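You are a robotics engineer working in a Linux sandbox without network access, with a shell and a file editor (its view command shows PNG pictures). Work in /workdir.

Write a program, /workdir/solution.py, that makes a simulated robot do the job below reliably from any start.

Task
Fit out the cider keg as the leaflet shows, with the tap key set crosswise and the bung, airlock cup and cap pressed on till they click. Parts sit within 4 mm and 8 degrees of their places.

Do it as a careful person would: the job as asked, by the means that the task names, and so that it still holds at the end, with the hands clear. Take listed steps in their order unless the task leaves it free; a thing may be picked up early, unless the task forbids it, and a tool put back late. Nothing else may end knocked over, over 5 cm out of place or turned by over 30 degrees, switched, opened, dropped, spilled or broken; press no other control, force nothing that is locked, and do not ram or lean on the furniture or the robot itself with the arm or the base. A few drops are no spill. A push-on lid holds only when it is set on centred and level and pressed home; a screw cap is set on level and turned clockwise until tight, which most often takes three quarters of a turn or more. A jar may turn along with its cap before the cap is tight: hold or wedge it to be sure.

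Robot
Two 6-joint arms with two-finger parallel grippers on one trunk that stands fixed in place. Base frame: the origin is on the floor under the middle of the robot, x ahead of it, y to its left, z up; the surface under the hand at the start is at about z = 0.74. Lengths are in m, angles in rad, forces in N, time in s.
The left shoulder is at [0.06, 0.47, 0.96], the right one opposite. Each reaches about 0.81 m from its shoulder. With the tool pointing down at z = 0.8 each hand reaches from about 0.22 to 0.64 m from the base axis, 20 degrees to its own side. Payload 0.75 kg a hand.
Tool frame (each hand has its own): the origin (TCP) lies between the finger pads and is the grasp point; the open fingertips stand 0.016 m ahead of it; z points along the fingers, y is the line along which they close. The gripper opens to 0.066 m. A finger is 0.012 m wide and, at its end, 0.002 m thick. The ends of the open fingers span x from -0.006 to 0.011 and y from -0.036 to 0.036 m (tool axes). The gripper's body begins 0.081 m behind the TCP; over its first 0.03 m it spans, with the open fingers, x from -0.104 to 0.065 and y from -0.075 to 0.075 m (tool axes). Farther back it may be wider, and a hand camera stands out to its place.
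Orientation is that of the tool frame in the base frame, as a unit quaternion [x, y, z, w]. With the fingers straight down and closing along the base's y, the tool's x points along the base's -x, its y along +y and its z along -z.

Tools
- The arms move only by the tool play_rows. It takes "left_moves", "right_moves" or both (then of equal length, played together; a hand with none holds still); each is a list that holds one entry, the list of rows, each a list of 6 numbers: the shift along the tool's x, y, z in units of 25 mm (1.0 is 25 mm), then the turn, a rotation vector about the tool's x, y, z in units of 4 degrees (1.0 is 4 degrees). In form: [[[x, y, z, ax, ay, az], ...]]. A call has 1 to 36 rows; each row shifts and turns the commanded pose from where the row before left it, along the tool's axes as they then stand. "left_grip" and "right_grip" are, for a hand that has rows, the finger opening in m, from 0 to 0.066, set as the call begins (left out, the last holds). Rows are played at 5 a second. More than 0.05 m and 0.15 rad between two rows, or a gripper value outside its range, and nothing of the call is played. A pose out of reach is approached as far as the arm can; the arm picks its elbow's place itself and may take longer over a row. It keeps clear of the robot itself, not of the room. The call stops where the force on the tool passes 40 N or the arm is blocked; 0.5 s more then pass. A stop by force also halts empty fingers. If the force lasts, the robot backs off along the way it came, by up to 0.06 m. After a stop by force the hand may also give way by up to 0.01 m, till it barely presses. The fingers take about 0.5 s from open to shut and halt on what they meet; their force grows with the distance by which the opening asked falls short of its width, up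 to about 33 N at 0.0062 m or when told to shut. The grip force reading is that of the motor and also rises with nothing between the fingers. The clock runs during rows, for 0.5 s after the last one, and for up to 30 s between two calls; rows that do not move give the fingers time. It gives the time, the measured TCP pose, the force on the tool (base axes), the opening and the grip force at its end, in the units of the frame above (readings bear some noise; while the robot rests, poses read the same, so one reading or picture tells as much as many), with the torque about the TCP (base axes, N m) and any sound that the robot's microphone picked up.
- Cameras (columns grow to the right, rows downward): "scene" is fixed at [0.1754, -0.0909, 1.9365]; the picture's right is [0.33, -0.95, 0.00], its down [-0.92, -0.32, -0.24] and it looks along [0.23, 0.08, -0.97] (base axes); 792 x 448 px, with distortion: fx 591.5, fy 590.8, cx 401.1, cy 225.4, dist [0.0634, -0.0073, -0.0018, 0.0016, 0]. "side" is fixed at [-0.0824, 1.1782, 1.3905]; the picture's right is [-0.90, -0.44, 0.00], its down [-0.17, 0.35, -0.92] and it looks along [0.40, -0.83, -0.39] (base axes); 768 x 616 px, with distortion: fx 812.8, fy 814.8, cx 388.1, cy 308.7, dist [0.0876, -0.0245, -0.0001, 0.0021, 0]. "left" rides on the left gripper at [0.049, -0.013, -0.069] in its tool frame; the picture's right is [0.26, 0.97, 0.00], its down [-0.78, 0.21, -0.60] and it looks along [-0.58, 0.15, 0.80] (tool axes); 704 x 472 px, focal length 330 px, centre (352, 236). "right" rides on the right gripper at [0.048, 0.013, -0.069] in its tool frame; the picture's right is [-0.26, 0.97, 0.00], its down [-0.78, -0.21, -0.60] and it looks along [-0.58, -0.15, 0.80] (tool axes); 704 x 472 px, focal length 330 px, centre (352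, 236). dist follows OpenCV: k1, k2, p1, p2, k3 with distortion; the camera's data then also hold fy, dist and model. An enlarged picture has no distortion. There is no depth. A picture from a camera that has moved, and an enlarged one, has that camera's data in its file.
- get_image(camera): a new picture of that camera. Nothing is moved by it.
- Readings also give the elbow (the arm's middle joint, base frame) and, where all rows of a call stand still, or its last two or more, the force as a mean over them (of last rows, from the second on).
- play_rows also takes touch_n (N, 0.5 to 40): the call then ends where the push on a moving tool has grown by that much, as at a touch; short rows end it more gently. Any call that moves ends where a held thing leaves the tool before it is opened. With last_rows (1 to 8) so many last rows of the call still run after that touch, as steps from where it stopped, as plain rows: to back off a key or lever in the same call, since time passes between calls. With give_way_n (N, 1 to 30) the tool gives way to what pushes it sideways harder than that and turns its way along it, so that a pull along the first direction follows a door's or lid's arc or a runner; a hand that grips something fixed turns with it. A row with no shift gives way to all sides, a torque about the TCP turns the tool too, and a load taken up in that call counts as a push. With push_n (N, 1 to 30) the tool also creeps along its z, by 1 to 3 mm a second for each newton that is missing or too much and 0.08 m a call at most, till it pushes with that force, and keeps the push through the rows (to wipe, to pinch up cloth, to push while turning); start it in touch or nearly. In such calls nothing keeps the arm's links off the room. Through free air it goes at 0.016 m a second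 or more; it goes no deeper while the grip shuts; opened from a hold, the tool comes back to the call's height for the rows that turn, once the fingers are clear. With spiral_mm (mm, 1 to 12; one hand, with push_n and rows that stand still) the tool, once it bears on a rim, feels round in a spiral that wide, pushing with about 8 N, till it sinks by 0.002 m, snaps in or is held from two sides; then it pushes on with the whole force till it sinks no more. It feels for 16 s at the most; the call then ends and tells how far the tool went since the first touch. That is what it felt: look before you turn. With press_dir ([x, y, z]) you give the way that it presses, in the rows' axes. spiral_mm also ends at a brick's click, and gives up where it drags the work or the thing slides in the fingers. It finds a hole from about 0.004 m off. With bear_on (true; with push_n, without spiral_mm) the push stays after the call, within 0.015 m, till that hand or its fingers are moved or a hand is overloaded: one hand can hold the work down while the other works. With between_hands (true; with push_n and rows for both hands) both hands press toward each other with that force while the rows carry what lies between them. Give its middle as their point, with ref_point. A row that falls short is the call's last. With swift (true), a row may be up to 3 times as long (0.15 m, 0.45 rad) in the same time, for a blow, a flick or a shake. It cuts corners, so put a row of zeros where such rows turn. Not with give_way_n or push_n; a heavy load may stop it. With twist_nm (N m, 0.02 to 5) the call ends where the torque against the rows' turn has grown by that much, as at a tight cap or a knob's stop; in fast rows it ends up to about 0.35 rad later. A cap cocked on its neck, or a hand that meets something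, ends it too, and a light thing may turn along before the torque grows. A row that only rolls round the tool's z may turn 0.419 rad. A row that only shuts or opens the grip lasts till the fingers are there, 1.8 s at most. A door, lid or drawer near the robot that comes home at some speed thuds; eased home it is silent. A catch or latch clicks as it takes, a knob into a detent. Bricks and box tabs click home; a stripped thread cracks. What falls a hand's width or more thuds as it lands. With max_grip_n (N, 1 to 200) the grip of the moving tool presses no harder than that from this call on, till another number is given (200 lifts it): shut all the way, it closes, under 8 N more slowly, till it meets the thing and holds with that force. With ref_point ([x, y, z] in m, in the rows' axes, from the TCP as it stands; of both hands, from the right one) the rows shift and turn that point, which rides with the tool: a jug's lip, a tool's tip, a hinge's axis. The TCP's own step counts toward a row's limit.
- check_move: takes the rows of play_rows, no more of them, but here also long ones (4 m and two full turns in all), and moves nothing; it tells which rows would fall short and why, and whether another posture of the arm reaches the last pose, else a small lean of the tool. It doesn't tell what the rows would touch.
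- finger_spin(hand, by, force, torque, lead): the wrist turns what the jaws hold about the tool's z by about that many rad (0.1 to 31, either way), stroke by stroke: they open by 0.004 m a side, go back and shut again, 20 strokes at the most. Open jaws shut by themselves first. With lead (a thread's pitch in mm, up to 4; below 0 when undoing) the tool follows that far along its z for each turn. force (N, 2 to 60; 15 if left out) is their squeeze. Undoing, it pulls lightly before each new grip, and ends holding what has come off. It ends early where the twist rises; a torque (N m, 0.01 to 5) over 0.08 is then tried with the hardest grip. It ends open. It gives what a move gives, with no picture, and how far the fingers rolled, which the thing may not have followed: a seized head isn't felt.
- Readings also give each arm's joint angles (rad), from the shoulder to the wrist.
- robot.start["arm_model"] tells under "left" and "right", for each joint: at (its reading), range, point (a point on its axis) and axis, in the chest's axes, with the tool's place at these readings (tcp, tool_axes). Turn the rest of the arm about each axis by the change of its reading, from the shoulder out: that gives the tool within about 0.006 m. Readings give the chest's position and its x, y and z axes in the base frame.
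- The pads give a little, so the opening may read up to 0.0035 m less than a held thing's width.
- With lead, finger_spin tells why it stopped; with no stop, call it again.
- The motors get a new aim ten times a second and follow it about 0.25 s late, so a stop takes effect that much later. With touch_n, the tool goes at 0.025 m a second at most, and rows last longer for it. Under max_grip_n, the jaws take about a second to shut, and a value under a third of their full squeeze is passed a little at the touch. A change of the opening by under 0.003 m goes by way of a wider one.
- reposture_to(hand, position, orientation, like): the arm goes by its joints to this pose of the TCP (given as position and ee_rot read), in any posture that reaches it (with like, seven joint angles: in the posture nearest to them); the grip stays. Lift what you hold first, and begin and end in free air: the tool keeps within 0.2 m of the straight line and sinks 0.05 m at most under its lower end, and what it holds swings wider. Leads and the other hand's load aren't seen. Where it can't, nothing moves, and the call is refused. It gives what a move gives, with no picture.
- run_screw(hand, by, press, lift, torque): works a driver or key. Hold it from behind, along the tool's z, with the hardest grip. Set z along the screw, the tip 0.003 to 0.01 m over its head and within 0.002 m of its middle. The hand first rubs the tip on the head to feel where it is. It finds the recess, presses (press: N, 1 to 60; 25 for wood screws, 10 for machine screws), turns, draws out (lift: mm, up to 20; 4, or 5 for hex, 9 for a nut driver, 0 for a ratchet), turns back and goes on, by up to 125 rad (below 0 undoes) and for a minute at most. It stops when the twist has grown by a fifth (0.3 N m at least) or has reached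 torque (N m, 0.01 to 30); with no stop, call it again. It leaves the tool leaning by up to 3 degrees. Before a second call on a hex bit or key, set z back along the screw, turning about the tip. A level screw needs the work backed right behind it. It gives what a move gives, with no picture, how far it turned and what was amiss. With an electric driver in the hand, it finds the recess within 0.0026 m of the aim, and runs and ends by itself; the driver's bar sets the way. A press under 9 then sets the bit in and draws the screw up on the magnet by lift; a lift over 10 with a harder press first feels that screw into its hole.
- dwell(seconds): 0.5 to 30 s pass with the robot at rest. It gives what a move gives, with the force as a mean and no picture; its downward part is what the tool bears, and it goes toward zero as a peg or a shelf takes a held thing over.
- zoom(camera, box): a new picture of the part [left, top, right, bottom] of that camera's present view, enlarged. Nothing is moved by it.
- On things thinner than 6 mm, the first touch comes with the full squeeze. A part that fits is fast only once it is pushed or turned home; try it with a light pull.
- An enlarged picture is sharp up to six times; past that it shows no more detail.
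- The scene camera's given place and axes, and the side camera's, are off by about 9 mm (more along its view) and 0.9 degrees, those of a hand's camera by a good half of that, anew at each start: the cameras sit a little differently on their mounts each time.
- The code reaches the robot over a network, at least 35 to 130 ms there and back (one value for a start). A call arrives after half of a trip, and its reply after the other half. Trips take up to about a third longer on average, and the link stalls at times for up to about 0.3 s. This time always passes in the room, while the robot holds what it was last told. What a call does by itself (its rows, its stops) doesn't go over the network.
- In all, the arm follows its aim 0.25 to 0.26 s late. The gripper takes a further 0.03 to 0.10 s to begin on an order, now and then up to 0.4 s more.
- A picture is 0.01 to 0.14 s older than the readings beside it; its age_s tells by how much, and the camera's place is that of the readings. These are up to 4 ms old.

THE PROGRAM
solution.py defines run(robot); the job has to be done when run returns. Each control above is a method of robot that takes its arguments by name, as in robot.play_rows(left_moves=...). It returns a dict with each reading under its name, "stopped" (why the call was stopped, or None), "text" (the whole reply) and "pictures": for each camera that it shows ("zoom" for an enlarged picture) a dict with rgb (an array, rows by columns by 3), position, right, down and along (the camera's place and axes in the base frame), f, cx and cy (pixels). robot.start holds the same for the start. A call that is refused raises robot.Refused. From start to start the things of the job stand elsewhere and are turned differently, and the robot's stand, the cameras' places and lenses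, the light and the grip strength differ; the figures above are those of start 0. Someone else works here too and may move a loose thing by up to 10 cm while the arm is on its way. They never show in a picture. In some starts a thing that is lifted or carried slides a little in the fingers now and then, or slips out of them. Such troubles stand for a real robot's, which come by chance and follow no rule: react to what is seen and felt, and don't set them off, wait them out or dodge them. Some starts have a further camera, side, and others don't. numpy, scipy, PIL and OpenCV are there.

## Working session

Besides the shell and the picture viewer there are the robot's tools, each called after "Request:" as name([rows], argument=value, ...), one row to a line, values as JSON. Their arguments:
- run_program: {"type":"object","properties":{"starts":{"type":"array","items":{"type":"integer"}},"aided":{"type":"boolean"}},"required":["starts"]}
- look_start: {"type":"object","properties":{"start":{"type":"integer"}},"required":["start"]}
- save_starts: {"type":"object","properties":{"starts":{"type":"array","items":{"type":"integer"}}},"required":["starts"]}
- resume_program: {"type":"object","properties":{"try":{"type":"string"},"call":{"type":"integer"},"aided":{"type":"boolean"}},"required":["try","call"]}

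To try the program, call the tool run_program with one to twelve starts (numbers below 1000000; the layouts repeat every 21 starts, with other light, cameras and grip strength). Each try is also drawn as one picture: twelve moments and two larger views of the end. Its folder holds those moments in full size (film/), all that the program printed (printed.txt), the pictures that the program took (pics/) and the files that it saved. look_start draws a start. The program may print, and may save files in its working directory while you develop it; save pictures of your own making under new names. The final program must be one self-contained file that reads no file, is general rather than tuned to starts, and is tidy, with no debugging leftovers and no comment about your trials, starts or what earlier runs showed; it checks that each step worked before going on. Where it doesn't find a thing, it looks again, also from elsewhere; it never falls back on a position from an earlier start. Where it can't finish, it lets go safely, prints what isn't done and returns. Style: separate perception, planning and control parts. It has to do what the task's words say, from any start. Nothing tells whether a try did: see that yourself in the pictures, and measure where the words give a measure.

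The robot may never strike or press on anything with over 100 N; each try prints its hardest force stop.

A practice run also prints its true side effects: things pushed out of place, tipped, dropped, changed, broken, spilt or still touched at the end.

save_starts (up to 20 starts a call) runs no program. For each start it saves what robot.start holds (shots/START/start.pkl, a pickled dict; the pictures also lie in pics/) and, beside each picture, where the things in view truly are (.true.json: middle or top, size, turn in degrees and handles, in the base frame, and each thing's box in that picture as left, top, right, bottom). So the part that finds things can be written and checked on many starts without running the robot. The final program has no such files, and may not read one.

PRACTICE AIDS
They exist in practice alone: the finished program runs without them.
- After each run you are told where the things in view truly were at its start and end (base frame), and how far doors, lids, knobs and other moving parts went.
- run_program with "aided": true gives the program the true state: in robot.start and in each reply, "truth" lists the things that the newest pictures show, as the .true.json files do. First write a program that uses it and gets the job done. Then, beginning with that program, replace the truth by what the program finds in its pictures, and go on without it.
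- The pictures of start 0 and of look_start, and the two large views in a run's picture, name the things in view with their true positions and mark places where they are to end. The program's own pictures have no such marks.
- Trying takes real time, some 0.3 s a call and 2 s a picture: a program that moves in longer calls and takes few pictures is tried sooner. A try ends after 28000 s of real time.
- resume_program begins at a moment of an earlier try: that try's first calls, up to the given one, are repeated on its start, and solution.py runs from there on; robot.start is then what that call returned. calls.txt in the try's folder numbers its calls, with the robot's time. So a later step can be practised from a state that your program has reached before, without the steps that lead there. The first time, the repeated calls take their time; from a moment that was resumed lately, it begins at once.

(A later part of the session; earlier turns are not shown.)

```bash
cd /workdir; cat src/f_plan.py
```

```text
# ======================================================================================
# Planning: grips, hand-overs, viewpoints and paths
# ======================================================================================

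class Seat:
    """Where a part belongs: on which thing, at which pose, and how far it slides in.

    fall: how far above its place it is let go. A part that clicks and falls is then pressed
    with the fingertips, because a hand that grips it would pry the parts below it loose.
    hold: the height at which it can be gripped in its seat, under the parts on top of it.
    """

    def __init__(self, base, position, depth, turn=0, clicks=False, fall=0, hold=None):
        self.base, self.depth, self.clicks, self.fall, self.hold = base, depth * MM, clicks, fall * MM, hold
        self.frame = pose(np.array(position) * MM, rot_about(2, turn * DEG))


SEATS = {"key": Seat("keg", (141.7, 0, 52), 24, turn=90),
         "thermometer": Seat("keg", (-51.8, 0, 123), 60),
         "bung": Seat("keg", (0, 0, 162.9), 17, clicks=True, hold=28),
         "cup": Seat("bung", (0, 0, 8.3), 22, clicks=True, fall=8, hold=38),
         "bell": Seat("cup", (0, 0, 39), 40, fall=6),
         "cap": Seat("cup", (0, 0, 64), 8, clicks=True, fall=6)}


class Grip:
    """A way to hold a part: the tool's pose in the part's frame, and the width it closes on.

    pitch is the angle from the part's downward axis to the fingers; above zero the hand's
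    camera faces the part's lower end.
    """

    def __init__(self, point, width, pitch, turn=0, cost=0.0, fits=True):
        axes = leaning(turn * DEG, pitch * DEG)
        self.frame, self.width = pose(np.array(point) * MM - axes @ PAD, axes), width * MM
        self.fits = fits and 0 <= pitch <= 90
        self.cost = cost + (0.5 * ((pitch - 30) / 30) ** 2 if self.fits else 1.0)

    def opening(self, room):
        return min(self.width + 2 * room, WIDEST)


def grips_at(point, width, pitches, **more):
    return [Grip(point, width, pitch, **more) for pitch in pitches]


FROM_ABOVE = [0, 15, 30, 40, 45, 50, 55, 60, 70, 80, 90, -20, -45, -70]
FROM_BELOW = [90, 115, 135, 145, 155, 180, -155, -145, -135, -115, -90]
GRIPS = {"key": [*grips_at((0, 0, 40), 12, FROM_ABOVE), *grips_at((0, 0, 40), 44, FROM_ABOVE, turn=90, cost=0.4),
                 *grips_at((-15, 0, 40), 12, FROM_ABOVE[1:11], cost=0.8),
                 *grips_at((15, 0, 40), 12, [-30, -50, -70, -90], cost=0.8),
                 *grips_at((0, 0, 11), 14, FROM_BELOW, fits=False),
                 *grips_at((0, 0, 11), 14, FROM_BELOW, turn=90, fits=False)],
         "thermometer": [*grips_at((0, 0, 70), 40, FROM_ABOVE), *grips_at((0, 0, 25), 6, FROM_BELOW, fits=False),
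                         *grips_at((0, 0, 11), 6, FROM_BELOW, cost=0.6, fits=False),
                         *grips_at((0, 0, 48), 6, [90, -90, 115, -115], fits=False)],
         "bung": [*grips_at((0, 0, 29.5), 36, FROM_ABOVE), *grips_at((0, 0, 8), 26, FROM_BELOW, fits=False)],
         "cup": [*grips_at((0, 0, 58), 36, FROM_ABOVE), *grips_at((0, 0, 34), 36, FROM_BELOW, fits=False)],
         "bell": [*grips_at((0, 0, 41), 22, FROM_ABOVE), *grips_at((0, 0, 10), 22, FROM_BELOW, fits=False)],
         "cap": [*grips_at((0, 0, 17), 42, FROM_ABOVE), *grips_at((0, 0, 8), 42, FROM_BELOW, fits=False)]}

# The table, its far corner with the bottle and the glasses, and the robot's own stand.
FIXTURES = Shape(box((-300, 1000), (-700, 700), (640, 740)), box((735, 1000), (465, 750), (740, 1060)), *STAND.solids)
STEADY_TILTS = {"key": [0, 80], "thermometer": [180, 74], "bung": [0, 180], "cup": [180, 90],
                "bell": [0, 180], "cap": [0, 180]}
ROOMS = (11 * MM, 4.5 * MM)
STAND_OFF, LIFT, HOVER = 55 * MM, 45 * MM, 5 * MM
LEAST_CLEARANCE, EASY_CLEARANCE = 1.0 * MM, 14 * MM
HAND_OVER_COST = 6.0
SHALLOW, SHALLOW_COST = 5 * MM, 2.5
KEG_GYRATION = 100 * MM


def spins(name, step=10):
    """The turns about its axis that leave a part looking the same."""
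    return pose(rotation=rot_about(2, np.arange(0, 360, 180 if name == "key" else step) * DEG))


def backed(tool, by):
    return shifted(tool, -by * tool[..., :3, 2])


@functools.lru_cache(None)
def outline(name):
    """A part as small balls in its own frame."""
    points = np.vstack([SHAPES[name].edges(np.array(eye), 7 * MM)[0] for eye in ((1.0, 0, 0), (0, 1.0, 0))])
    return np.c_[np.unique(points.round(4), axis=0), np.full(len(np.unique(points.round(4), axis=0)), 0.5 * MM)]


def gap(centres, radii, obstacles):
    """For each set of balls, the least distance to the obstacles (shape, pose), up to 60 mm."""
    least = np.full(centres.shape[:-2], 60 * MM)
    for shape, frame in obstacles:
        near = np.linalg.norm(centres - apply(frame, shape.middle), axis=-1) < shape.radius + radii + least[..., None]
        distance = np.full(near.shape, np.inf)
        distance[near] = shape.distance(apply(inverse(frame), centres[near]), 0.11)
        least = np.minimum(least, (distance - radii).min(-1))
    return least


def padded(balls):
    """The radii of balls on the hand, grown with their distance from the fingertips."""
    return balls[:, 3] + 0.035 * np.maximum(np.linalg.norm(balls[:, :3], axis=1) - 25 * MM, 0)


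def tightness(clearance):
    return np.where(clearance > LEAST_CLEARANCE, 1.5 * np.maximum(1 - clearance / EASY_CLEARANCE, 0) ** 2, np.inf)


def hands_apart(taker, taken_opening, giver, held_opening):
    """The cost of the taker's tool coming to its poses beside the giver's, and of the giver leaving."""
    balls, costs = hand_balls(round(taken_opening / MM)), []
    relative = inverse(giver) @ taker
    for opening, frames in ((held_opening, (relative, backed(relative, 25 * MM))),
                            (held_opening + 2 * ROOMS[1], (relative, shifted(relative, 20 * MM * UP)))):
        centres = apply(np.stack(frames), balls[:, :3])
        costs.append(gap(centres, padded(balls), [(hand_shape(round(opening / MM)), np.eye(4))]).min(0))
    return 2 * tightness(np.minimum(*costs) - 1.5 * MM)


@functools.lru_cache(None)
def hand_over_costs(name):
    """What it costs to pass a part from each grip (rows) to each grip (columns)."""
    grips, turns = GRIPS[name], spins(name, 45)
    return np.array([[hands_apart(turns @ taker.frame, taker.opening(ROOMS[0]), giver.frame, giver.width).min()
                      for taker in grips] for giver in grips]) + HAND_OVER_COST


def keg_pushes():
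    """Pushes on the keg's side: tool poses to start from, and the keg's step for each metre pushed."""
    for x, end in itertools.product((-84, -60, 0, 60, 84), (1, -1)):
        point = np.array([x, end * (np.sqrt(barrel_radius(x) ** 2 - 20 ** 2) + HOVER / MM), 116]) * MM
        turns = leaning((np.arange(-60, 61, 20)[:, None] - 90 * end) * DEG, np.arange(20, 81, 10) * DEG).reshape(-1, 3, 3)
        spin = -end * point[0] / KEG_GYRATION ** 2
        yield pose(point - turns @ FINGERTIP, turns), np.array([0, -end, 0, 0, 0, spin]) / (1 + (spin * KEG_GYRATION) ** 2)


def straying(move):
    """How far a move takes the keg out of place, as a share of what may be left at the end."""
    points = np.array([np.zeros(3), SHAPES["keg"].middle])
    shift = np.linalg.norm(apply(move, points) - points, axis=1).max()
    return max(shift / (45 * MM), abs(heading_of(move)) / (27 * DEG))


class Choice:
    """One way of doing a thing with one hand. The tool's frame and the move are in the thing's frame."""

    def __init__(self, cost, side=None, grip=None, frame=None, opening=None, move=None):
        self.cost, self.side, self.grip, self.frame, self.opening, self.move = cost, side, grip, frame, opening, move

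    def total(self):
        return self.cost + self.grip.cost


class Planner:
    """Chooses poses and paths from the belief. All joint angles here are the true ones."""

    def __init__(self, belief):
        self.belief, self.arms = belief, belief.arms
        self.random = np.random.default_rng(0)

    def posture(self, side):
        return self.belief.joints[side] + self.belief.value[side]

    def load(self, side):
        return next((name for name in PARTS if name in self.belief and self.belief.parent[name] == side), None)

    def obstacles(self, *but):
        return [(FIXTURES, np.eye(4)), *self.belief.things(*but)]

    def clearance(self, side, joints, opening, obstacles, load=None):
        """How far the arm, with a load (name, pose in the hand), stays from the obstacles."""
        balls = hand_balls(round(opening / MM))
        if load is not None:
            points = outline(load[0])
            balls = np.vstack([balls, np.c_[apply(load[1], points[:, :3]), points[:, 3]]])
        elbow, wrist, tool, _ = self.arms[side].chain(joints)
        forearm = wrist[..., None, :] + np.linspace(0.15, 1, 6)[:, None] * (elbow - wrist)[..., None, :]
        return gap(np.concatenate([apply(tool, balls[:, :3]), forearm], -2), np.r_[padded(balls), [42 * MM] * 6],
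                   obstacles)

    def strain(self, side, tools):
        """The joints for sequences of poses (steps, ..., 4, 4) and how awkward each sequence is."""
        arm = self.arms[side]
        joints = arm.joints(tools)
        ease = arm.ease(joints).min(0)
        smooth = np.nan_to_num(np.abs(np.diff(joints, axis=0)).max((0, -1), initial=0), nan=9) < 1.0
        twist = np.nan_to_num(0.1 * joints[0, ..., 3] ** 2 + 0.03 * joints[0, ..., 5] ** 2)
        cramp = 2 * np.maximum(1 - ease / 0.5, 0) ** 2 + 60 * np.maximum(0.1 - ease, 0)
        return joints, np.where((ease > 0.025) & smooth, twist + cramp, np.inf)

    def rate(self, side, tools, width, obstacles, lifted=None, load=None):
        """The cost and the finger opening for reaching each tool pose along its z.

        lifted: where the tool goes with the load; only the shut hand has to fit there.
        """
        steps = [tools, backed(tools, 0.35 * STAND_OFF), backed(tools, STAND_OFF)]
        joints, cost = self.strain(side, np.stack(steps[::-1] + [tools] + (lifted or [])))
        some, opening = np.isfinite(cost), np.zeros(len(tools))
        if not some.any():
            return cost, opening
        options = [min(width + 2 * room, WIDEST) for room in ROOMS]
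        tight = np.array([tightness(self.clearance(side, joints[:3, some], option, obstacles).min(0)) + 0.5 * rank
                          for rank, option in enumerate(options)])
        cost[some] += tight.min(0)
        opening[some] = np.array(options)[tight.argmin(0)]
        some = np.isfinite(cost)
        if lifted and some.any():
            others = [thing for thing in obstacles if thing[0] is not SHAPES[load]]
            cost[some] += 0.5 * tightness(self.clearance(side, joints[4:, some], width, others).min(0))
        return cost, opening

    def best_spin(self, side, name, part, goal, frame, width, obstacles, grip=None):
        """The best turn of a grip (the tool's pose in the part's frame) for moving a part to a goal."""
        frames = spins(name) @ frame
        lifted = [nudged(part, share * step_between(part, goal)) @ frames for share in (0.4, 1)]
        cost, opening = self.rate(side, part @ frames, width, [*obstacles, (SHAPES[name], part)], lifted, name)
        best = cost.argmin()
        return Choice(cost[best], side, grip, frames[best], opening[best])

    def fitting(self, side, name, frame, width):
        """How a hand that holds the part by this grip best sets it into its seat."""
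        seat = SEATS[name]
        part = shifted(self.belief[seat.base] @ seat.frame, seat.fall * UP)
        over = shifted(part, (seat.depth + 15 * MM) * UP)
        return self.best_spin(side, name, part, over, frame, width, self.obstacles(name))

    def nearest(self, name, frames, width):
        """The easiest of some tool poses, given in the frame of a part that stays where it is."""
        frames, best = (spins(name)[:, None] @ np.array(frames)).reshape(-1, 4, 4), Choice(np.inf)
        tools = self.belief[name] @ frames
        for side in SIDES:
            cost, openings = self.rate(side, tools, width, self.obstacles())
            cost += 4 * (1 + tools[:, 2, 2]) + 3 * np.linalg.norm(tools[:, :3, 3] - self.belief[side][:3, 3], axis=1)
            i = cost.argmin()
            best = min(best, Choice(cost[i], side, None, frames[i], openings[i]), key=lambda option: option.cost)
        return best

    def tapping(self, name):
        """The hand and pose that put the shut fingertips just over the top of a part."""
        top = (SHAPES[name].high[2] + HOVER) * UP
        turns = leaning(0, np.arange(10, 75, 10) * DEG)
        return self.nearest(name, pose(top - turns @ FINGERTIP, turns), 0)

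    def holding(self, name):
        """The hand and pose that grip a part in its seat."""
        grips = grips_at((0, 0, SEATS[name].hold), 36, range(30, 85, 10))
        choice = self.nearest(name, [grip.frame for grip in grips], grips[0].width)
        choice.grip = grips[0]
        return choice

    def setting_down(self, side, name, width):
        """A free spot on the table for the part in a hand. The choice's frame is the tool's pose in the room."""
        held, obstacles, best = inverse(self.belief.value[name]), self.obstacles(name), Choice(np.inf)
        draw = self.random.uniform
        for tilts in (STEADY_TILTS[name], range(0, 181, 20)):
            for tilt in self.random.choice(tilts, 80) if best.side is None else ():
                turn = rot_about(2, draw(0, 2 * np.pi)) @ rot_about(0, tilt * DEG)
                part = shifted(resting(name, turn, draw((0.28, -0.42), (0.55, 0.42))), 0.6 * HOVER * UP)
                if gap(apply(part, outline(name)[:, :3])[None], 0, self.belief.things(name))[0] > 50 * MM:
                    choice = self.best_spin(side, name, part, shifted(part, LIFT * UP), held, width, obstacles)
                    choice.frame = part @ choice.frame
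                    best = min(best, choice, key=lambda option: option.cost)
        return best

    def parting(self, side, name, grip):
        """The finger opening for letting a part go and drawing back."""
        tool = self.belief[side]
        return self.rate(side, tool[None], grip.width, self.obstacles(name))[1][0] or grip.opening(ROOMS[1])

    def prospects(self, name, hand_overs):
        """For each hand and grip, the cost of fitting the part with at most so many hand-overs."""
        own = np.array([grip.cost for grip in GRIPS[name]])
        costs = {side: own + [self.fitting(side, name, grip.frame, grip.width).cost if grip.fits else np.inf
                              for grip in GRIPS[name]] for side in SIDES}
        for _ in range(hand_overs):
            costs = {side: np.minimum(costs[side], own + (hand_over_costs(name) + costs[other(side)]).min(1))
                     for side in SIDES}
        return costs

    def picking(self, name):
        """The hand and grip to take a part with, so that it can be fitted afterwards."""
        part, obstacles, best = self.belief[name], self.obstacles(name), Choice(np.inf)
        over = shifted(part, (LIFT + (SEATS[name].depth if self.belief.parent[name] else 0)) * UP)
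        for hand_overs in (0, 3):
            options = [(cost + extra, side, grip, backed(grip.frame, short))
                       for side, costs in self.prospects(name, hand_overs).items()
                       for grip, cost in zip(GRIPS[name], costs) for short, extra in ((0, 0), (SHALLOW, SHALLOW_COST))]
            for cost, side, grip, frame in sorted(options, key=lambda option: option[0]):
                if cost < best.cost:
                    choice = self.best_spin(side, name, part, over, frame, grip.width, obstacles, grip)
                    choice.cost += cost
                    best = min(best, choice, key=lambda option: option.cost)
            if best.cost < HAND_OVER_COST + 2:
                break
        return best

    def supposing(self, name, frame):
        """A planner for the room as it would be with a thing at another pose."""
        belief = copy.copy(self.belief)
        belief.value = {**belief.value, name: inverse(belief[belief.parent[name]]) @ frame}
        return Planner(belief)

    def propped(self, name):
        """Whether a part stands against the block that the key is in, and would fall if that were jogged."""
        belief = self.belief
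        if not (name in belief and "key" in belief and belief.parent["key"] == "tall block"):
            return False
        points = apply(belief[name], outline(name)[:, :3])
        return belief[name][2, 2] > 0.9 and gap(points, 0, [(SHAPES["tall block"], belief["tall block"])]) < 10 * MM

    def in_reach(self, name):
        """Whether a part's seat is within easy reach, and the part can be taken where it is."""
        if min(map(min, self.prospects(name, 0).values())) > HAND_OVER_COST:
            return False
        return self.belief.parent[name] is not None or self.picking(name).side is not None

    def key_turning(self):
        """The turn of the key in its block that spares the most trouble later, if any does."""
        key, obstacles, best = self.belief["key"], self.obstacles("key"), Choice(self.picking("key").cost - 1)
        for turn in (-25, 25, -45, 45, -70, 70) if best.cost > HAND_OVER_COST - 1 else ():
            move = pose(rotation=rot_about(2, turn * DEG))
            choice = min((self.best_spin(side, "key", key, key @ move, grip.frame, grip.width, obstacles, grip)
                          for side in SIDES for grip in GRIPS["key"] if grip.fits), key=Choice.total)
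            choice.move, choice.cost = move, 0.5 * choice.total()
            if choice.cost < best.cost:
                choice.cost += self.supposing("key", key @ move).picking("key").cost
                best = min(best, choice, key=lambda option: option.cost)
        return best

    def shoving(self, trouble):
        """The push on the keg's side that lessens trouble(planner) the most, if any does."""
        keg, obstacles, best = self.belief["keg"], self.obstacles(), Choice(trouble(self) - 1)
        others = np.vstack([apply(self.belief[name], outline(name)[:, :3]) for name in SHAPES
                            if name in self.belief and not self.belief.rides_on(name, "keg")])
        for frames, twist in keg_pushes():
            for length in np.array([30, 45, 60, 75]) * MM:
                goal, move = keg @ nudged(np.eye(4), twist * length), nudged(np.eye(4), twist * (length + 1.5 * HOVER))
                gaps = SHAPES["keg"].distance(apply(inverse(np.array([keg, goal])), others), 0.05)
                if (gaps[1] < np.minimum(gaps[0], 15 * MM)).any():
                    break
                costs = {side: 0.5 * self.rate(side, keg @ frames, 0, obstacles, [goal @ frames], "keg")[0] for side in SIDES}
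                side = min(SIDES, key=lambda side: costs[side].min())
                if costs[side].min() < best.cost:
                    cost = costs[side].min() + trouble(self.supposing("keg", goal))
                    if cost < best.cost:
                        best = Choice(cost, side, frame=frames[costs[side].argmin()], move=move)
        return best

    def meeting(self, name, giver, width):
        """Where the giver holds a part out, and how the other hand takes it: (tool pose, choice)."""
        taker, held = other(giver), self.belief.value[name]
        options = []
        for grip, cost in zip(GRIPS[name], self.prospects(name, 2)[taker]):
            if np.isfinite(cost):
                frames = spins(name, 15) @ grip.frame
                costs = cost + hands_apart(frames, grip.opening(ROOMS[0]), inverse(held), width)
                options += [Choice(c, taker, grip, f, grip.opening(ROOMS[0])) for c, f in zip(costs, frames) if c < np.inf]
        options = sorted(options, key=lambda option: option.cost)[:40]
        if not options:
            return None, None
        count, draw = 6000, self.random.uniform
        drawn = self.random.integers(len(options), size=count)
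        axes = leaning(draw(-1.2, 1.2, count) - SIDES[giver] * 1.3, draw(0, 1.9, count))
        offers = pose(draw((0.26, -0.14, 1.0), (0.46, 0.14, 1.2), (count, 3)), axes @ rot_about(2, draw(-3, 3, count)))
        takes = offers @ held @ np.array([option.frame for option in options])[drawn]
        give_joints, give_cost = self.strain(giver, np.stack([offers, backed(offers, STAND_OFF)]))
        take_joints, take_cost = self.strain(taker, np.stack([takes, backed(takes, 1.5 * STAND_OFF)]))
        skyward = (takes @ self.belief.value[taker + " camera"])[:, 2, 2]
        costs = give_cost + take_cost + np.array([option.cost for option in options])[drawn] + np.maximum(skyward + 0.6, 0)
        obstacles = self.obstacles(name)
        for i in np.argsort(costs)[:60]:
            choice, links = options[drawn[i]], self.arms[giver].body(give_joints[0, i], width)[1:]
            if np.isfinite(costs[i]) and min(
                    self.clearance(giver, give_joints[:, i], WIDEST, obstacles, (name, held)).min(),
                    self.clearance(taker, take_joints[:, i], WIDEST, obstacles + links).min()) > 25 * MM:
                return offers[i], choice
        return None, None

    def viewpoints(self, side, point, distances):
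        """Free postures from which a hand's camera sees the point past its fingers, the easiest first."""
        tries, draw = 3000, self.random.uniform
        toward = point - self.arms[side].shoulder
        axes = leaning(np.arctan2(toward[1], toward[0]) + draw(-1.4, 1.4, tries), draw(-0.4, 1.1, tries))
        axes = axes @ rot_about(2, draw(-1.2, 1.2, tries))
        ahead = self.belief.value[side + " camera"][:3, 3] + np.outer(
            draw(*distances, tries), unit(np.array([-0.3, 0.12 * SIDES[side], 0.95])))
        joints, cost = self.strain(side, pose(point - (axes @ ahead[..., None])[..., 0], axes)[None])
        joints = joints[0][np.argsort(cost)[:min(400, np.sum(cost < 1.2))]]
        return joints[self.clearance(side, joints, WIDEST, self.surroundings(side)) > 50 * MM] if len(joints) else joints

    def watching(self, side, name, later):
        """The postures from which a hand's camera tells the most about a part's place on the keg.

        later: the poses that the other hand has yet to take.
        """
        belief, arm = self.belief, self.arms[other(side)]
        points = apply(belief[name], outline(name)[:, :3])
        target = 0.65 * points.mean(0) + 0.35 * apply(belief["keg"], SHAPES["keg"].middle)
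        links = [link for tool in later for link in arm.body(arm.joints(tool), WIDEST)]
        covers = [(*thing, 3 * MM) for thing in belief.things(name) + belief.body(other(side))]
        covers.append((SHAPES[name], belief[name], -0.5 * MM))
        doubt, gains = belief.doubt(name, "keg")[:3, :3] * np.outer([1, 1, 0.6], [1, 1, 0.6]), []
        for joints in self.viewpoints(side, target, (0.26, 0.52))[::4]:
            posed = belief.posed(side, joints)
            eye = posed[side + " camera"][:3, 3]
            share = np.mean(~hidden(points, eye, [*covers, (*posed.body(side)[0], 3 * MM)]))
            if share > 0.15 and self.clearance(side, joints[None], WIDEST, links)[0] > 40 * MM:
                way = unit(points.mean(0) - eye)
                gains.append((share * (np.trace(doubt) - way @ doubt @ way) / (0.4 + np.linalg.norm(target - eye)), joints))
        return [joints for _, joints in sorted(gains, key=lambda pair: -pair[0])[:4]]

    def least_known(self, side, postures, name):
        """The posture in which it is least sure where the hand's camera would see a thing."""
        doubts = [np.diag(self.belief.posed(side, joints).doubt(name, side + " camera")) for joints in postures]
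        return postures[np.argmax(doubts @ np.repeat([1, 0.02], 3))]

    def farthest_clear(self, side, tools):
        """The joints for the last of a row of poses up to which the way is free, or None."""
        joints, load = self.arms[side].joints(np.array(tools)), self.load(side)
        good = np.logical_and.accumulate(self.arms[side].ease(joints) > [0] + [0.1] * (len(tools) - 1))
        if not good[0]:
            return None
        clearance = self.clearance(side, joints[good], self.belief.opening[side], self.surroundings(side),
                                   load and (load, self.belief.value[load]))
        return joints[np.sum(np.logical_and.accumulate(clearance[1:] > min(clearance[0], 15 * MM) - 2 * MM))]

    def elbow_room(self, side, opening):
        """How far the arm and its load now are from everything else, with the fingers so far open."""
        load = self.load(side)
        return self.clearance(side, self.posture(side)[None], opening, self.surroundings(side),
                              load and (load, self.belief.value[load]))[0]

    def surroundings(self, side):
        return self.obstacles(self.load(side)) + self.belief.body(other(side))

    def path(self, side, goal, opening, wanted):
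        """Joint waypoints to the goal that keep about the wanted clearance, or None."""
        start, obstacles, load = self.posture(side), self.surroundings(side), self.load(side)
        load = load and (load, self.belief.value[load])
        arm = self.arms[side]
        ends = self.clearance(side, np.array([start, goal]), opening, obstacles, load)
        low, high = arm.limits[:, 0] + 0.1, arm.limits[:, 1] - 0.1

        def raised(joints, by):
            return np.clip(joints + by * np.array([0, -1, 0.25, 0, 0, 0]), low, high) if by else joints

        lifts = sorted(itertools.product((0, 0.15, 0.35, 0.7), repeat=2), key=sum)
        routes = [[start, raised(start, a), raised(goal, b), goal] for a, b in lifts]
        for _ in range(60):
            vias = [raised(q + self.random.normal(0, 0.25, 6), self.random.uniform(0.1, 0.9)) for q in (start, goal)]
            routes.append([start, *np.where(np.arange(6) == 4, np.maximum(vias, 0.3), vias), goal])
        for share in (1, 0.4):
            for route in routes:
                joints = np.vstack([np.linspace(a, b, 2 + int(np.abs(b - a).max() / 0.03)) for a, b in zip(route, route[1:])])
                steps = np.linalg.norm(np.diff(arm.tool(joints)[:, :3, 3], axis=0), axis=1)
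                gone = np.r_[0, np.cumsum(steps)]
                need = np.minimum(np.minimum(ends[0] - 2 * MM + 0.15 * share * gone,
                                             ends[1] - 2 * MM + 0.15 * share * (gone[-1] - gone)), share * wanted)
                if all((self.clearance(side, joints[part], opening, obstacles, load) >= need[part]).all()
                       for part in (slice(None, None, 5), slice(None))):
                    return joints
        return None
```

```bash
cd /workdir; cat src/b_shapes.py dev/dbg.py dev/trace.py; ls runs | tail -12
```

```text
def barrel_radius(x):
    return 75.8 - 13.8 * (x / 100) ** 2


def socket(radius, bore, bottom, top, x):
    """An upright tube with a chamfered mouth, x along the keg."""
    profile = [(0, bottom), (radius, bottom), (radius, top), (bore + 1.5, top), (bore, top - 1.5),
               (bore, bottom + 2), (0, bottom + 2)]
    return Lathe(profile, [(radius, bottom), (radius, top), (bore, top - 1.5)], pose([x * MM, 0, 0]))


def lengthwise(height):
    return pose(height * MM * UP, rot_about(1, np.pi / 2))


def hole_rim(radius, height, x=0):
    return Lathe([(0, height - 1), (radius, height - 1), (radius, height), (0, height)], [(radius, height)],
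                 pose([x * MM, 0, 0]))


# The keg's origin is on the table under the bunghole, with x toward the tap. A part's origin
# is at its lower end as fitted, with z upward.
SHAPES = {
    "keg": Shape(
        Lathe([(0, -94), (57, -94), (57, -100), *((barrel_radius(x), x) for x in range(-100, 101, 20)),
               (57, 100), (57, 94), (0, 94)],
              [(barrel_radius(x) + 0.6, end * x) for x in (27.8, 40, 83.6, 97.8) for end in (1, -1)],
              lengthwise(95.8)),
        Lathe([(0, 160), (21.9, 160), (21.9, 179.1), (13.2, 179.1), (13.2, 165), (0, 165)],
              [(21.9, 179.1), (13.2, 179.1)]),
        socket(8.8, 3.35, 160, 183, -51.8),
        socket(12, 7.3, 50.2, 77, 141.7),
        Lathe([(0, 29), (5.5, 29), (7, 51), (0, 51)], frame=pose([141.7 * MM, 0, 0])),
        Lathe([(0, 94), (8.2, 94), (8.2, 132), (0, 132)], frame=lengthwise(62.9)),
        *(Hull([(end * x, side * y, z) for x in (55.5, 72) for y, z in ((76.4, 0), (76.4, 15), (50, 50))
                for side in (1, -1)]) for end in (1, -1))),
    "tall block": Shape(box((-65, 65), (-40, 40), (0, 72), drawn=True)),
    "low block": Shape(box((-35, 35), (-35, 35), (0, 28), drawn=True), hole_rim(5.3, 28)),
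    "key": Shape(
        Lathe([(0, 0), (5.5, 0), (7, 2), (7, 24), (10.5, 24), (10.5, 28), (4.5, 34), (0, 34)],
              [(5.5, 0), (7, 2), (10.5, 24), (10.5, 28)]),
        box((-22, 22), (-6, 6), (34, 46), drawn=True, rounding=2)),
    "thermometer": Shape(Lathe([(0, 0), (1.2, 0), (3, 6), (3, 60), (20, 64), (20, 76), (0, 76)],
                               [(1.2, 0), (20, 64), (20, 76)])),
    "bung": Shape(Lathe([(5.2, 0), (11.2, 0), (13, 5), (13, 17), (18, 17), (18, 29.2), (17.2, 30), (6.7, 30),
                         (5.2, 28.5)], [(11.2, 0), (18, 17), (18, 29.2), (5.2, 28.5)])),
    "cup": Shape(Lathe([(0, 0), (3.4, 0), (4.9, 3), (4.9, 23), (18, 26), (18, 72), (15.5, 72), (15.5, 29), (4.9, 29),
                        (4.9, 75), (3.1, 79), (0, 79)], [(3.4, 0), (18, 26), (18, 72), (15.5, 72), (3.1, 79)]),
                 clear=True),
    "bell": Shape(Lathe([(0, 0), (11, 0), (11, 43), (9, 45), (0, 45)], [(11, 0), (9, 0), (11.2, 43), (9, 45)])),
    "cap": Shape(Lathe([(0, 0), (21, 0), (21, 25), (19, 27), (0, 27)], [(21, 0), (18.3, 0), (21, 25), (19, 27)])),
    "leaflet": Shape(Hull([(x, y, z) for y, z in ((0, 0), (151, 265), (193, 0)) for x in (-210, 210)],
                          [(0, 1), (0, 2), (1, 3), (2, 3)])),
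}
STAND = Shape(box((-300, 170), (-650, 650), (700, 820)),
              *(box((-25, 145), (y - 85, y + 85), (740, 930), rounding=60) for y in (470, -470)))

PAD = np.array([3.4, 0, 8]) * MM
FINGERTIP = np.array([7, 0, 16.3]) * MM
WIDEST = 66 * MM


@functools.lru_cache(64)
def finger_ends(opening):
    """The tapered ends of both fingers in the tool frame, for an opening in mm."""
    corners = [(8.2, -0.1, 16.3), (-1.4, -0.1, 16.3), (17.1, 4.1, -26.7), (-16.7, 4.1, -26.7),
               (8.2, 2.7, 16.3), (-1.4, 2.7, 16.3), (17.1, 20.8, -26.7), (-16.7, 20.8, -26.7)]
    return Shape(*(Hull([(x, end * (opening / 2 + y), z) for x, y, z in corners], [(0, 1), (1, 3), (4, 6)])
                   for end in (1, -1)))


@functools.lru_cache(64)
def hand_shape(opening):
    """The whole hand in the tool frame, as a thing to see past and to keep clear of."""
    root = [(18, -26), (22, -38), (30, -44), (34, -52), (31, -60), (24, -81), (-24, -81), (-28, -55), (-17, -26)]
    roots = [Hull([(x, end * (opening / 2 + y), z) for x, z in root for y in (3, 22 if z > -30 else 31)])
             for end in (1, -1)]
    return Shape(*finger_ends(opening).solids, *roots, box((-35, 35), (-75, 75), (-105, -81)),
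                 box((-35, 35), (-35, 35), (-220, -105)), box((-112, -35), (-24, 24), (-140, -92)),
                 box((30, 65), (-25, 25), (-100, -72)))


def beads(start, end):
    """Balls (x, y, z, radius) that fill the tapered rod between two balls given in mm."""
    start, end = np.array(start, float), np.array(end, float)
    length, share, out = np.linalg.norm(end[:3] - start[:3]), 0.0, []
    while share < 1:
        out.append(start + share * (end - start))
        share += max(out[-1][3], 2.5) / max(length, 1e-6)
    return np.array(out + [end]) * MM


@functools.lru_cache(64)
def hand_balls(opening):
    """The hand as balls in the tool frame, for sweeping it through the room."""
    finger = np.vstack([beads((0, 1.4, 15, 1.4), (-8.5, 12.5, -27, 8.5)),
                        beads((6.8, 1.4, 15, 1.4), (9, 12.5, -27, 8.5)),
                        beads((-10, 14, -38, 11), (-14, 17, -62, 16)),
                        beads((12, 14, -38, 11), (19, 17, -55, 16))]) + [0, opening * MM / 2, 0, 0]
    return np.vstack([finger, finger * [1, -1, 1, 1],
                      beads((18, -60, -95, 19), (18, 60, -95, 19)), beads((-18, -60, -95, 19), (-18, 60, -95, 19)),
                      beads((0, 0, -120, 38), (0, 0, -200, 40)), beads((-45, 0, -110, 18), (-88, 0, -116, 31)),
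                      beads((52, -10, -75, 18), (52, 10, -75, 18))])


# ======================================================================================
# Geometry: the arms
# ======================================================================================

UPPER_ARM, FOREARM, HAND = 0.30594, 0.3, 0.1997
ELBOW_BEND = np.arctan2(0.06, 0.3)
MOVING_JOINTS = [0, 1, 3, 4, 5, 6]
LINK = Shape(box((-42, 42), (-42, 42), (-30, 330), rounding=25))
FINGERS_DOWN = np.diag([-1.0, 1.0, -1.0])


def leaning(heading, lean):
    """The tool's axes with the fingers leaning from straight down toward a heading."""
    return rot_about(2, heading) @ rot_about(1, -np.asarray(lean)) @ FINGERS_DOWN


class Kinematics:
    """One arm's geometry. Joint angles come in sets of six, one set or many."""

    def __init__(self, side, start):
        model = start["arm_model"][side]
        self.shoulder = np.array(start["chest position"]) + model["point"][1]
        self.limits = np.array(model["range"])[MOVING_JOINTS]
        self.mirror = -SIDES[side]

    def chain(self, joints):
        """The elbow, the wrist, the tool's pose and the six joint axes."""
        q = np.moveaxis(np.asarray(joints, float), -1, 0)
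        waist = rot_about(2, self.mirror * q[0])
        elbow = self.shoulder + (waist @ rot_about(1, q[1] + ELBOW_BEND))[..., 2] * UPPER_ARM
        forearm = waist @ rot_about(1, q[1] + q[2]) @ rot_about(2, self.mirror * q[3])
        wrist = elbow + forearm[..., 2] * FOREARM
        tool = forearm @ rot_about(1, q[4]) @ rot_about(2, self.mirror * q[5])
        axes = [self.mirror * waist[..., 2], waist[..., 1], waist[..., 1],
                self.mirror * forearm[..., 2], forearm[..., 1], self.mirror * tool[..., 2]]
        return elbow, wrist, pose(wrist + tool[..., 2] * HAND, tool), axes

    def tool(self, joints):
        return self.chain(joints)[2]

    def body(self, joints, opening):
        """The hand, the forearm and the upper arm as (shape, pose)."""
        elbow, wrist, tool, _ = self.chain(joints)
        return [(hand_shape(round(opening / MM)), tool), (LINK, pose(elbow, rot_between(UP, wrist - elbow))),
                (LINK, pose(self.shoulder, rot_between(UP, elbow - self.shoulder)))]

    def jacobian(self, joints):
        elbow, wrist, tool, axes = self.chain(joints)
        pivots = np.array([self.shoulder, self.shoulder, elbow, wrist, wrist, wrist])
        return np.c_[np.cross(axes, tool[:3, 3] - pivots), axes].T

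    def joints(self, tool):
        """The joint angles for a tool pose; not a number where it is out of reach."""
        wrist = tool[..., :3, 3] - tool[..., :3, 2] * HAND - self.shoulder
        heading, span = np.arctan2(wrist[..., 1], wrist[..., 0]), np.linalg.norm(wrist, axis=-1)
        with np.errstate(invalid="ignore"):
            lift = np.arccos(wrist[..., 2] / span) - np.arccos(
                (UPPER_ARM ** 2 + span ** 2 - FOREARM ** 2) / (2 * UPPER_ARM * span))
            bend = np.arccos((span ** 2 - UPPER_ARM ** 2 - FOREARM ** 2) / (2 * UPPER_ARM * FOREARM))
        rest = np.swapaxes(rot_about(2, heading) @ rot_about(1, lift + bend), -1, -2) @ tool[..., :3, :3]
        return np.stack([self.mirror * heading, lift - ELBOW_BEND, bend + ELBOW_BEND,
                         self.mirror * np.arctan2(rest[..., 1, 2], rest[..., 0, 2]),
                         np.arccos(np.clip(rest[..., 2, 2], -1, 1)),
                         self.mirror * np.arctan2(rest[..., 2, 1], -rest[..., 2, 0])], -1)

    def ease(self, joints):
        """How far the posture is from a limit, a straight elbow or a straight wrist (rad)."""
        low = np.maximum(self.limits[:, 0], [-9, -9, ELBOW_BEND + 0.25, -9, 0.2, -9])
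        return np.nan_to_num(np.minimum(joints - low, self.limits[:, 1] - joints).min(-1), nan=-1.0)
import sys,pickle,glob,time,json
sys.path.insert(0,'/workdir/dev')
from sheet import sheet
for f in sorted(glob.glob('/workdir/src/*.py')): exec(compile(open(f).read(),f,'exec'),globals())
np.set_printoptions(precision=2,suppress=True,linewidth=200)
def draw(view,items,scale=1,gamma=0.8):
    im=(255*(np.clip(view.rgb,0,255)/255.)**gamma).astype(np.uint8)
    if scale!=1: im=cv2.resize(im,None,fx=scale,fy=scale,interpolation=cv2.INTER_CUBIC)
    for shape,frame,covers,col in items:
        px=view.pixel_size(apply(frame,shape.middle))
        P,_=visible_edges(view,shape,frame,covers,max(4*px/scale,0.0004))
        for u in (view.project(apply(frame,P))+.5)*scale-.5: cv2.circle(im,tuple(int(round(x*16)) for x in u),12,col,-1,cv2.LINE_AA,4)
    return im
def tool_of(r,h): return pose(r[h+'_position'],Rotation.from_quat(r[h+'_ee_rot']).as_matrix())
def keg_true(t):
    a=t['yaw']*DEG; c=np.array(t['centre'])-0.02725*np.array([np.cos(a),np.sin(a),0]); c[2]=0.74
    return pose(c,rot_about(2,a))
NAMES={'keg':'oak keg','key':'tap key','thermometer':'dial thermometer','bell':'airlock bell','bung':'bored bung','cup':'airlock cup','cap':'airlock cap','low block':'low fitting block','tall block':'tall fitting block','leaflet':'leaflet'}
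def true_pose(n,t):
    if n=='keg': return keg_true(t)
    R=rot_about(2,t['yaw']*DEG)@rot_about(0,t.get('tilt',0)*DEG)
    return pose(np.array(t['centre'])-R@SHAPES[n].middle,R)
def scene_data(s): return pickle.load(open(glob.glob(f'/workdir/runs/0[01][09]_start{s}/data.pkl')[0],'rb'))
def crop(view,T,shape,half=0.05,size=200,items=None):
    a,_=view.aimed(apply(T,shape.middle),half,2*half/size); return draw(a,items if items is not None else [(shape,T,[],(0,255,0))],1)
class Run:
    def __init__(s,name):
        s.dir=glob.glob(f'/workdir/runs/*{name}')[-1]; s.T=pickle.load(open(s.dir+'/trace.pkl','rb')); s.n=int(s.dir.split('start')[-1])
    def view(s,call):
        k,a,rec=s.T['calls'][call-1]; c,p=next(iter(rec['pictures'].items()))
        f=glob.glob(f'{s.dir}/pics/{call:03d}_*.png')+glob.glob(f'{s.dir}/pics/{call+1:03d}_*.png')[:0]
        f=s.files()[sum(len(r[2]['pictures']) for r in s.T['calls'][:call-1])]
        v=View.of(dict(p,rgb=cv2.imread(f)[...,::-1])); v.camera=a['camera']; return v
    def files(s): return [f for f in sorted(glob.glob(s.dir+'/pics/*.png'),key=lambda f:int(f.split('/')[-1].split('_')[0])) if not f.split('/')[-1].startswith('000')]
    def meas(s,call,name=None): return [m for m in s.T['meas'] if m['call']==call and name in (None,m['name'])]
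    def belief(s,m):
        st=pickle.load(open('/workdir/shots/0/start.pkl','rb')); B=Belief({h:Kinematics(h,st) for h in SIDES})
        for k,v in m['value'].items(): B.put(k,v,spread(MM,DEG),m['parent'][k])
        for h in SIDES: B.arms[h].shoulder=B.value[h+' shoulder'][:3,3]
        B.joints,B.opening=dict(m['joints']),dict(m['opening']); return B
    def pic(s,call,name=None,half=None,size=400,plain=False):
        v=s.view(call); ms=[m for m in s.meas(call) if m['name'] in SHAPES]
        if not ms: return v.rgb.astype(np.uint8)
        v=v.at(ms[-1]['cam']); fix=lambda m:ms[-1]['cam']@inverse(m['cam'])@m['frame']
        items=[] if plain else [(SHAPES[m['name']],fix(m),[],(0,255,0) if m['score']>least_score(m['name']) else (255,0,255)) for m in ms]
        if name is None: return draw(v,items)
        m=[m for m in ms if m['name']==name][-1]
        return crop(v,fix(m),SHAPES[name],half or SHAPES[name].radius*1.2,size,items)
def save(ims,cols=3,f='/tmp/o.png'):
    H=max(i.shape[0] for i in ims); W=max(i.shape[1] for i in ims); rows=-(-len(ims)//cols); out=np.zeros((rows*H,cols*W,3),np.uint8)
    for k,i in enumerate(ims): out[k//cols*H:k//cols*H+i.shape[0],k%cols*W:k%cols*W+i.shape[1]]=i
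    cv2.imwrite(f,out[...,::-1])
START0=pickle.load(open('/workdir/shots/0/start.pkl','rb'))
def joint_log(R,side):
    """per play_rows call: integrated command (up to the unknown start), joints, torques"""
    A=Kinematics(side,START0); C=None; out=[]
    for i,(k,a,r) in enumerate(R.T['calls']):
        if k not in('play_rows','dwell'): continue
        rows=a.get(side+'_moves',[[]])[0]
        if C is None: C=np.eye(4)
        Cs=[]
        for w in rows: w=np.array(w); C=C@pose(w[:3]*0.025,rot(w[3:]*4*DEG)); Cs.append(C)
        q=np.array(r[side+'_joint angles'])[MOVING_JOINTS]
        out.append(dict(call=i+1,C=C,Cs=Cs,q=q,t=r['time'],tau=A.jacobian(q).T@np.r_[r[side+'_contact_force'],r[side+'_moment']],n=len(rows),stopped=r['stopped']))
    return A,out


# ---------------------------------------------------------------- dev trace (not in the final file)
import pickle as _pk, time as _tm, traceback as _tb, copy as _cp
np.set_printoptions(precision=1, suppress=True, linewidth=220)
_out = open('log.txt', 'w'); _print = print
def print(*a, loud=False, **k):
    _print(*a, file=_out, flush=True)
    if loud: _print(*a)
    elif a and str(a[0]).startswith(('Setback', 'Not finished')): _print(_n(), *a); _print(_n(), 'SETBACK', *a[1:], file=_out)
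_T = dict(calls=[], meas=[], moves=[], npic=0, truth={})
class _Rob:
    def __init__(s, r): s.r = r; s.start = r.start; s.Refused = r.Refused
    def __getattr__(s, k):
        def f(**a):
            out = getattr(s.r, k)(**a)
            rec = {x: y for x, y in out.items() if x != 'pictures'}
            rec['pictures'] = {c: {x: y for x, y in p.items() if x != 'rgb'} for c, p in out.get('pictures', {}).items()}
            _T['calls'].append((k, a, rec)); _T['npic'] += len(rec['pictures'])
            for t in out.get('truth') or []: _T['truth'][t['name']] = t
            if k == 'play_rows':
                known = ('time', 'left', 'right', 'chest')
                odd = [l for l in out['text'].split('\n') if l.strip() and not l.startswith(known)]
                odd = [l for l in odd if not l.startswith(('Played', 'stops so far'))]
                if odd: print('   #%d TEXT' % len(_T['calls']), ' | '.join(odd)[:300])
            return out
        return f
def _n(): return '#%d' % len(_T['calls'])
def _s(v): return '[' + ' '.join('%.1f' % x for x in v) + ']'
def _st(step): return _s(step[:3] / MM) + _s(step[3:] / DEG)
def _wrap(cls, name, before=None, after=None):
    old = getattr(cls, name)
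    def new(self, *a, **k):
        c = before(self, *a, **k) if before else None
        out = old(self, *a, **k)
        if after: after(self, c, out, *a, **k)
        return out
    setattr(cls, name, new)
def _view(self, c, out, *a, **k): out.call = len(_T['calls'])
_wrap(Sight, 'view', after=_view)
def _match(self, c, out, view, name, shape, covers, noise):
    fit, prior = out; B = self.belief; e = B[name]
    _T['meas'].append(dict(call=view.call, name=name, cam=self.aligned(view).frame, camera=view.camera, expected=e, frame=fit.frame, score=fit.score, prior=prior,
                           value=dict(B.value), parent=dict(B.parent), joints=dict(B.joints), opening=dict(B.opening)))
    if view.camera != 'scene' or name != 'key' or fit.score > 0.45:
        print('   #%d see %s/%s %.2f n%d d%s sd%s' % (view.call, view.camera[0], name, fit.score, fit.count, _st(step_between(e, fit.frame)), _s(np.sqrt(np.diag(prior))[:3] / MM)))
_wrap(Sight, 'match', after=_match)
def _search(self, c, out, view, name, *a):
    print('  ', _n(), 'search', view.camera, name, out and _s(apply(self.belief[name], SHAPES[name].middle) / MM) + ' tilt %.0f' % (angle_between(self.belief[name][:3, 2], UP) / DEG))
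_wrap(Sight, 'search', after=_search)
def _f0(self, side, *a, **k): return self.belief.joints[side], self.aim[side]
def _f1(self, c, out, side, path, pace, free=True, **k):
    B = self.belief; goal = B.arms[side].tool(path[-1])
    _T['moves'].append(dict(call=len(_T['calls']), side=side, q0=c[0], aim0=c[1], path=path - B.value[side], q=B.joints[side], free=free, pace=pace))
    print('   %s move %s %.0fmm short%s F%s' % (_n(), side[0], np.linalg.norm(goal[:3, 3] - B.arms[side].tool(path[0])[:3, 3]) / MM, _st(step_between(B[side], goal)), _s(self.reply[side + '_contact_force'])))
_wrap(Control, 'follow', _f0, _f1)
def _p0(self, side, *a, **k): return self.belief[side]
def _p1(self, c, out, side, *a, **k):
    print('   %s push %s %s moved%s F%s lead%s' % (_n(), side[0], 'push' if a else 'relax', _st(step_between(c, self.belief[side])), _s(self.reply[side + '_contact_force']), _s((self.aim[side] - self.belief.joints[side]) * 1e3)))
_wrap(Control, 'push', _p0, _p1); _wrap(Control, 'relax', _p0, _p1)
def _pl(self, c, out, side, aims, **k):
    import sys
    who = sys._getframe(2).f_code.co_name
    if who in ('tap', 'push'):
        B = self.belief; n = [n for n in PARTS if n in B and B.parent[n] in ('keg', 'bung', 'cup', side)][-1]
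        where = apply(inverse(B[n]), apply(B[side], FINGERTIP)) - SHAPES[n].high[2] * UP
        print('     %s %s%s F%s lead%s' % (_n(), who, _s(where / MM), _s(self.reply[side + '_contact_force']), _s((self.aim[side] - B.joints[side]) * 1e3)))
_wrap(Control, 'play', after=_pl)
_wrap(Control, 'grip', after=lambda self, c, out, side, o, *a: print('   %s grip %s %.0f -> %.1f F%.0f' % (_n(), side[0], o / MM, out / MM, self.reply[side + '_grasp_force'])))
def _gd(c):
    if c.grip is None: return 'o%.0f c%.1f' % (c.opening * 1e3, c.cost)
    G = c.grip.frame; p = G[:3, 3] + G[:3, :3] @ PAD
    return '%s x%.0f z%.0f w%.0f p%.0f o%.0f c%.1f' % (c.side[0].upper(), p[0] * 1e3, p[2] * 1e3, c.grip.width * 1e3, np.arctan2(-G[2, 0] - G[2, 1], -G[2, 2]) / DEG, c.opening * 1e3, c.cost)
for _k in [k for k in vars(Job) if not k.startswith('_') and k not in ('travel', 'approach', 'park', 'look', 'work', 'offset', 'attempt', 'note', 'seated', 'any_loose', 'secure', 'ready_grip', 'note_click', 'let_go', 'close_on', 'glance', 'done', 'need', 'lose', 'accounted_for', 'set_fingers', 'search', 'fit_all', 'put_keg_back', 'bring_in_reach', 'park_both', 'missing', 'on_seat', 'find', 'take_as_seated', 'sunk', 'line_up')]:
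    _wrap(Job, _k, lambda self, *a, _k=_k, **k: print(_n(), 't=%.0f' % self.control.reply['time'], _k.upper(), *[_gd(x) if isinstance(x, Choice) else x for x in a if isinstance(x, (str, Choice))]))
def _look(self, c, out, side, name):
    B = self.belief; seat = B[SEATS[name].base] @ SEATS[name].frame; rel = inverse(seat) @ B[name]
    print('      %s in seat: %s tilt %s' % (name, _s(rel[:3, 3] / MM), _s(rel[:2, 2] / DEG)), 'sd', _s(np.sqrt(np.diag(B.doubt(name, 'keg'))[:3]) / MM))
_wrap(Job, 'look', after=_look)
def _watch(self, c, out, side, name, *a):
    B = self.belief; w = B[side + ' camera'][:3, 3] - B[name][:3, 3]
    print('      watch', out, 'dist %.0f el %.0f az %.0f' % (np.linalg.norm(w) / MM, np.arcsin(unit(w)[2]) / DEG, np.arctan2(w[1], w[0]) / DEG))
_wrap(Job, 'watch', after=_watch)
for _k in ('shoving', 'key_turning'):
    _wrap(Planner, _k, after=lambda self, c, out, *a, _k=_k: print('  ', _k, out.side and (out.side, _s(out.frame[:3, 3] / MM), _s(out.move[:2, 3] / MM), '%.0f c%.1f' % (heading_of(out.move) / DEG, out.cost))))
_wrap(Job, 'calibrate', after=lambda self, c, out, side: print('   cal', side, 'shoulder', _s((self.belief.arms[side].shoulder - self.sight.arms_as_read[side].shoulder) / MM), 'joints', _s(self.belief.value[side] / DEG)))
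_wrap(Sight, 'measure_fingers', after=lambda self, c, out, view: print('   fingers', view.camera, out, _st(step_between(self.mounts[view.camera], self.belief.value[view.camera + ' camera']))))
_wrap(Job, 'give_up', lambda self, e: print(_tb.format_exc()[-200:] if not isinstance(e, Setback) else '', loud=not isinstance(e, Setback)) or print(_tb.format_exc()))
_run = run
def run(robot):
    t0 = _tm.time(); c0 = _tm.process_time()
    try: _run(_Rob(robot))
    except Exception: print(_n(), _tb.format_exc()[-160:], loud=True); print(_tb.format_exc())
    finally:
        _pk.dump(_T, open('trace.pkl', 'wb')); print('real %.0f s cpu %.0f s calls %d pics %d' % (_tm.time() - t0, _tm.process_time() - c0, len(_T['calls']), _T['npic']), loud=True)
def _save(self, *a, **k):
    keep = lambda o, *skip: {x: y for x, y in vars(o).items() if x not in skip}
    _T.setdefault('states', {})[len(_T['calls']) + _T.get('base', 0)] = _pk.dumps(dict(
        belief=keep(self.belief, 'arms'), control=keep(self.control, 'robot', 'belief', 'reply'), start=_T.get('start'),
        held=self.held and (self.planner.load(self.held.side), GRIPS[self.planner.load(self.held.side)].index(self.held.grip), keep(self.held, 'grip')),
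        job=keep(self, 'belief', 'control', 'sight', 'planner', 'held', 'refusal')))
for _k in ('pick', 'insert', 'press', 'tap', 'get_clear', 'pass_over'): _wrap(Job, _k, _save)
def restore(robot, folder, call):
    """A Job as it was at that call of an earlier try."""
    T = _pk.load(open('/workdir/runs/%s/trace.pkl' % folder, 'rb')); now = robot.start
    first = _pk.load(open('/workdir/shots/%d/start.pkl' % int(folder.split('start')[1]), 'rb'))
    robot.start = first; J = Job(robot); robot.start = now; _T['base'] = call
    if call in T.get('states', {}):
        s = _pk.loads(T['states'][call]); vars(J.belief).update(s['belief']); vars(J.control).update(s['control']); vars(J).update(s['job'])
        if s['held']: J.held = Choice(0, grip=GRIPS[s['held'][0]][s['held'][1]]); vars(J.held).update(s['held'][2])
        J.control.reply = [r for k, a, r in T['calls'][:call - T.get('base', 0)] if 'time' in r][-1]
    else:
        m = [m for m in T['meas'] if m['call'] <= call][-1]
        for k, v in m['value'].items(): J.belief.put(k, v, np.eye(6) * 1e-6 if k in SIDES else spread(0.3 * MM, 0.1 * DEG), m['parent'][k])
        J.control.read(now); J.control.aim = dict(J.belief.joints)
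    for h in SIDES: J.belief.arms[h].shoulder = J.belief.value[h + ' shoulder'][:3, 3]
    return J
046_start43
046_start60
046_start64
046_start85
047_start10
047_start12
047_start2
047_start3
047_start4
047_start5
047_start6
047_start7
```

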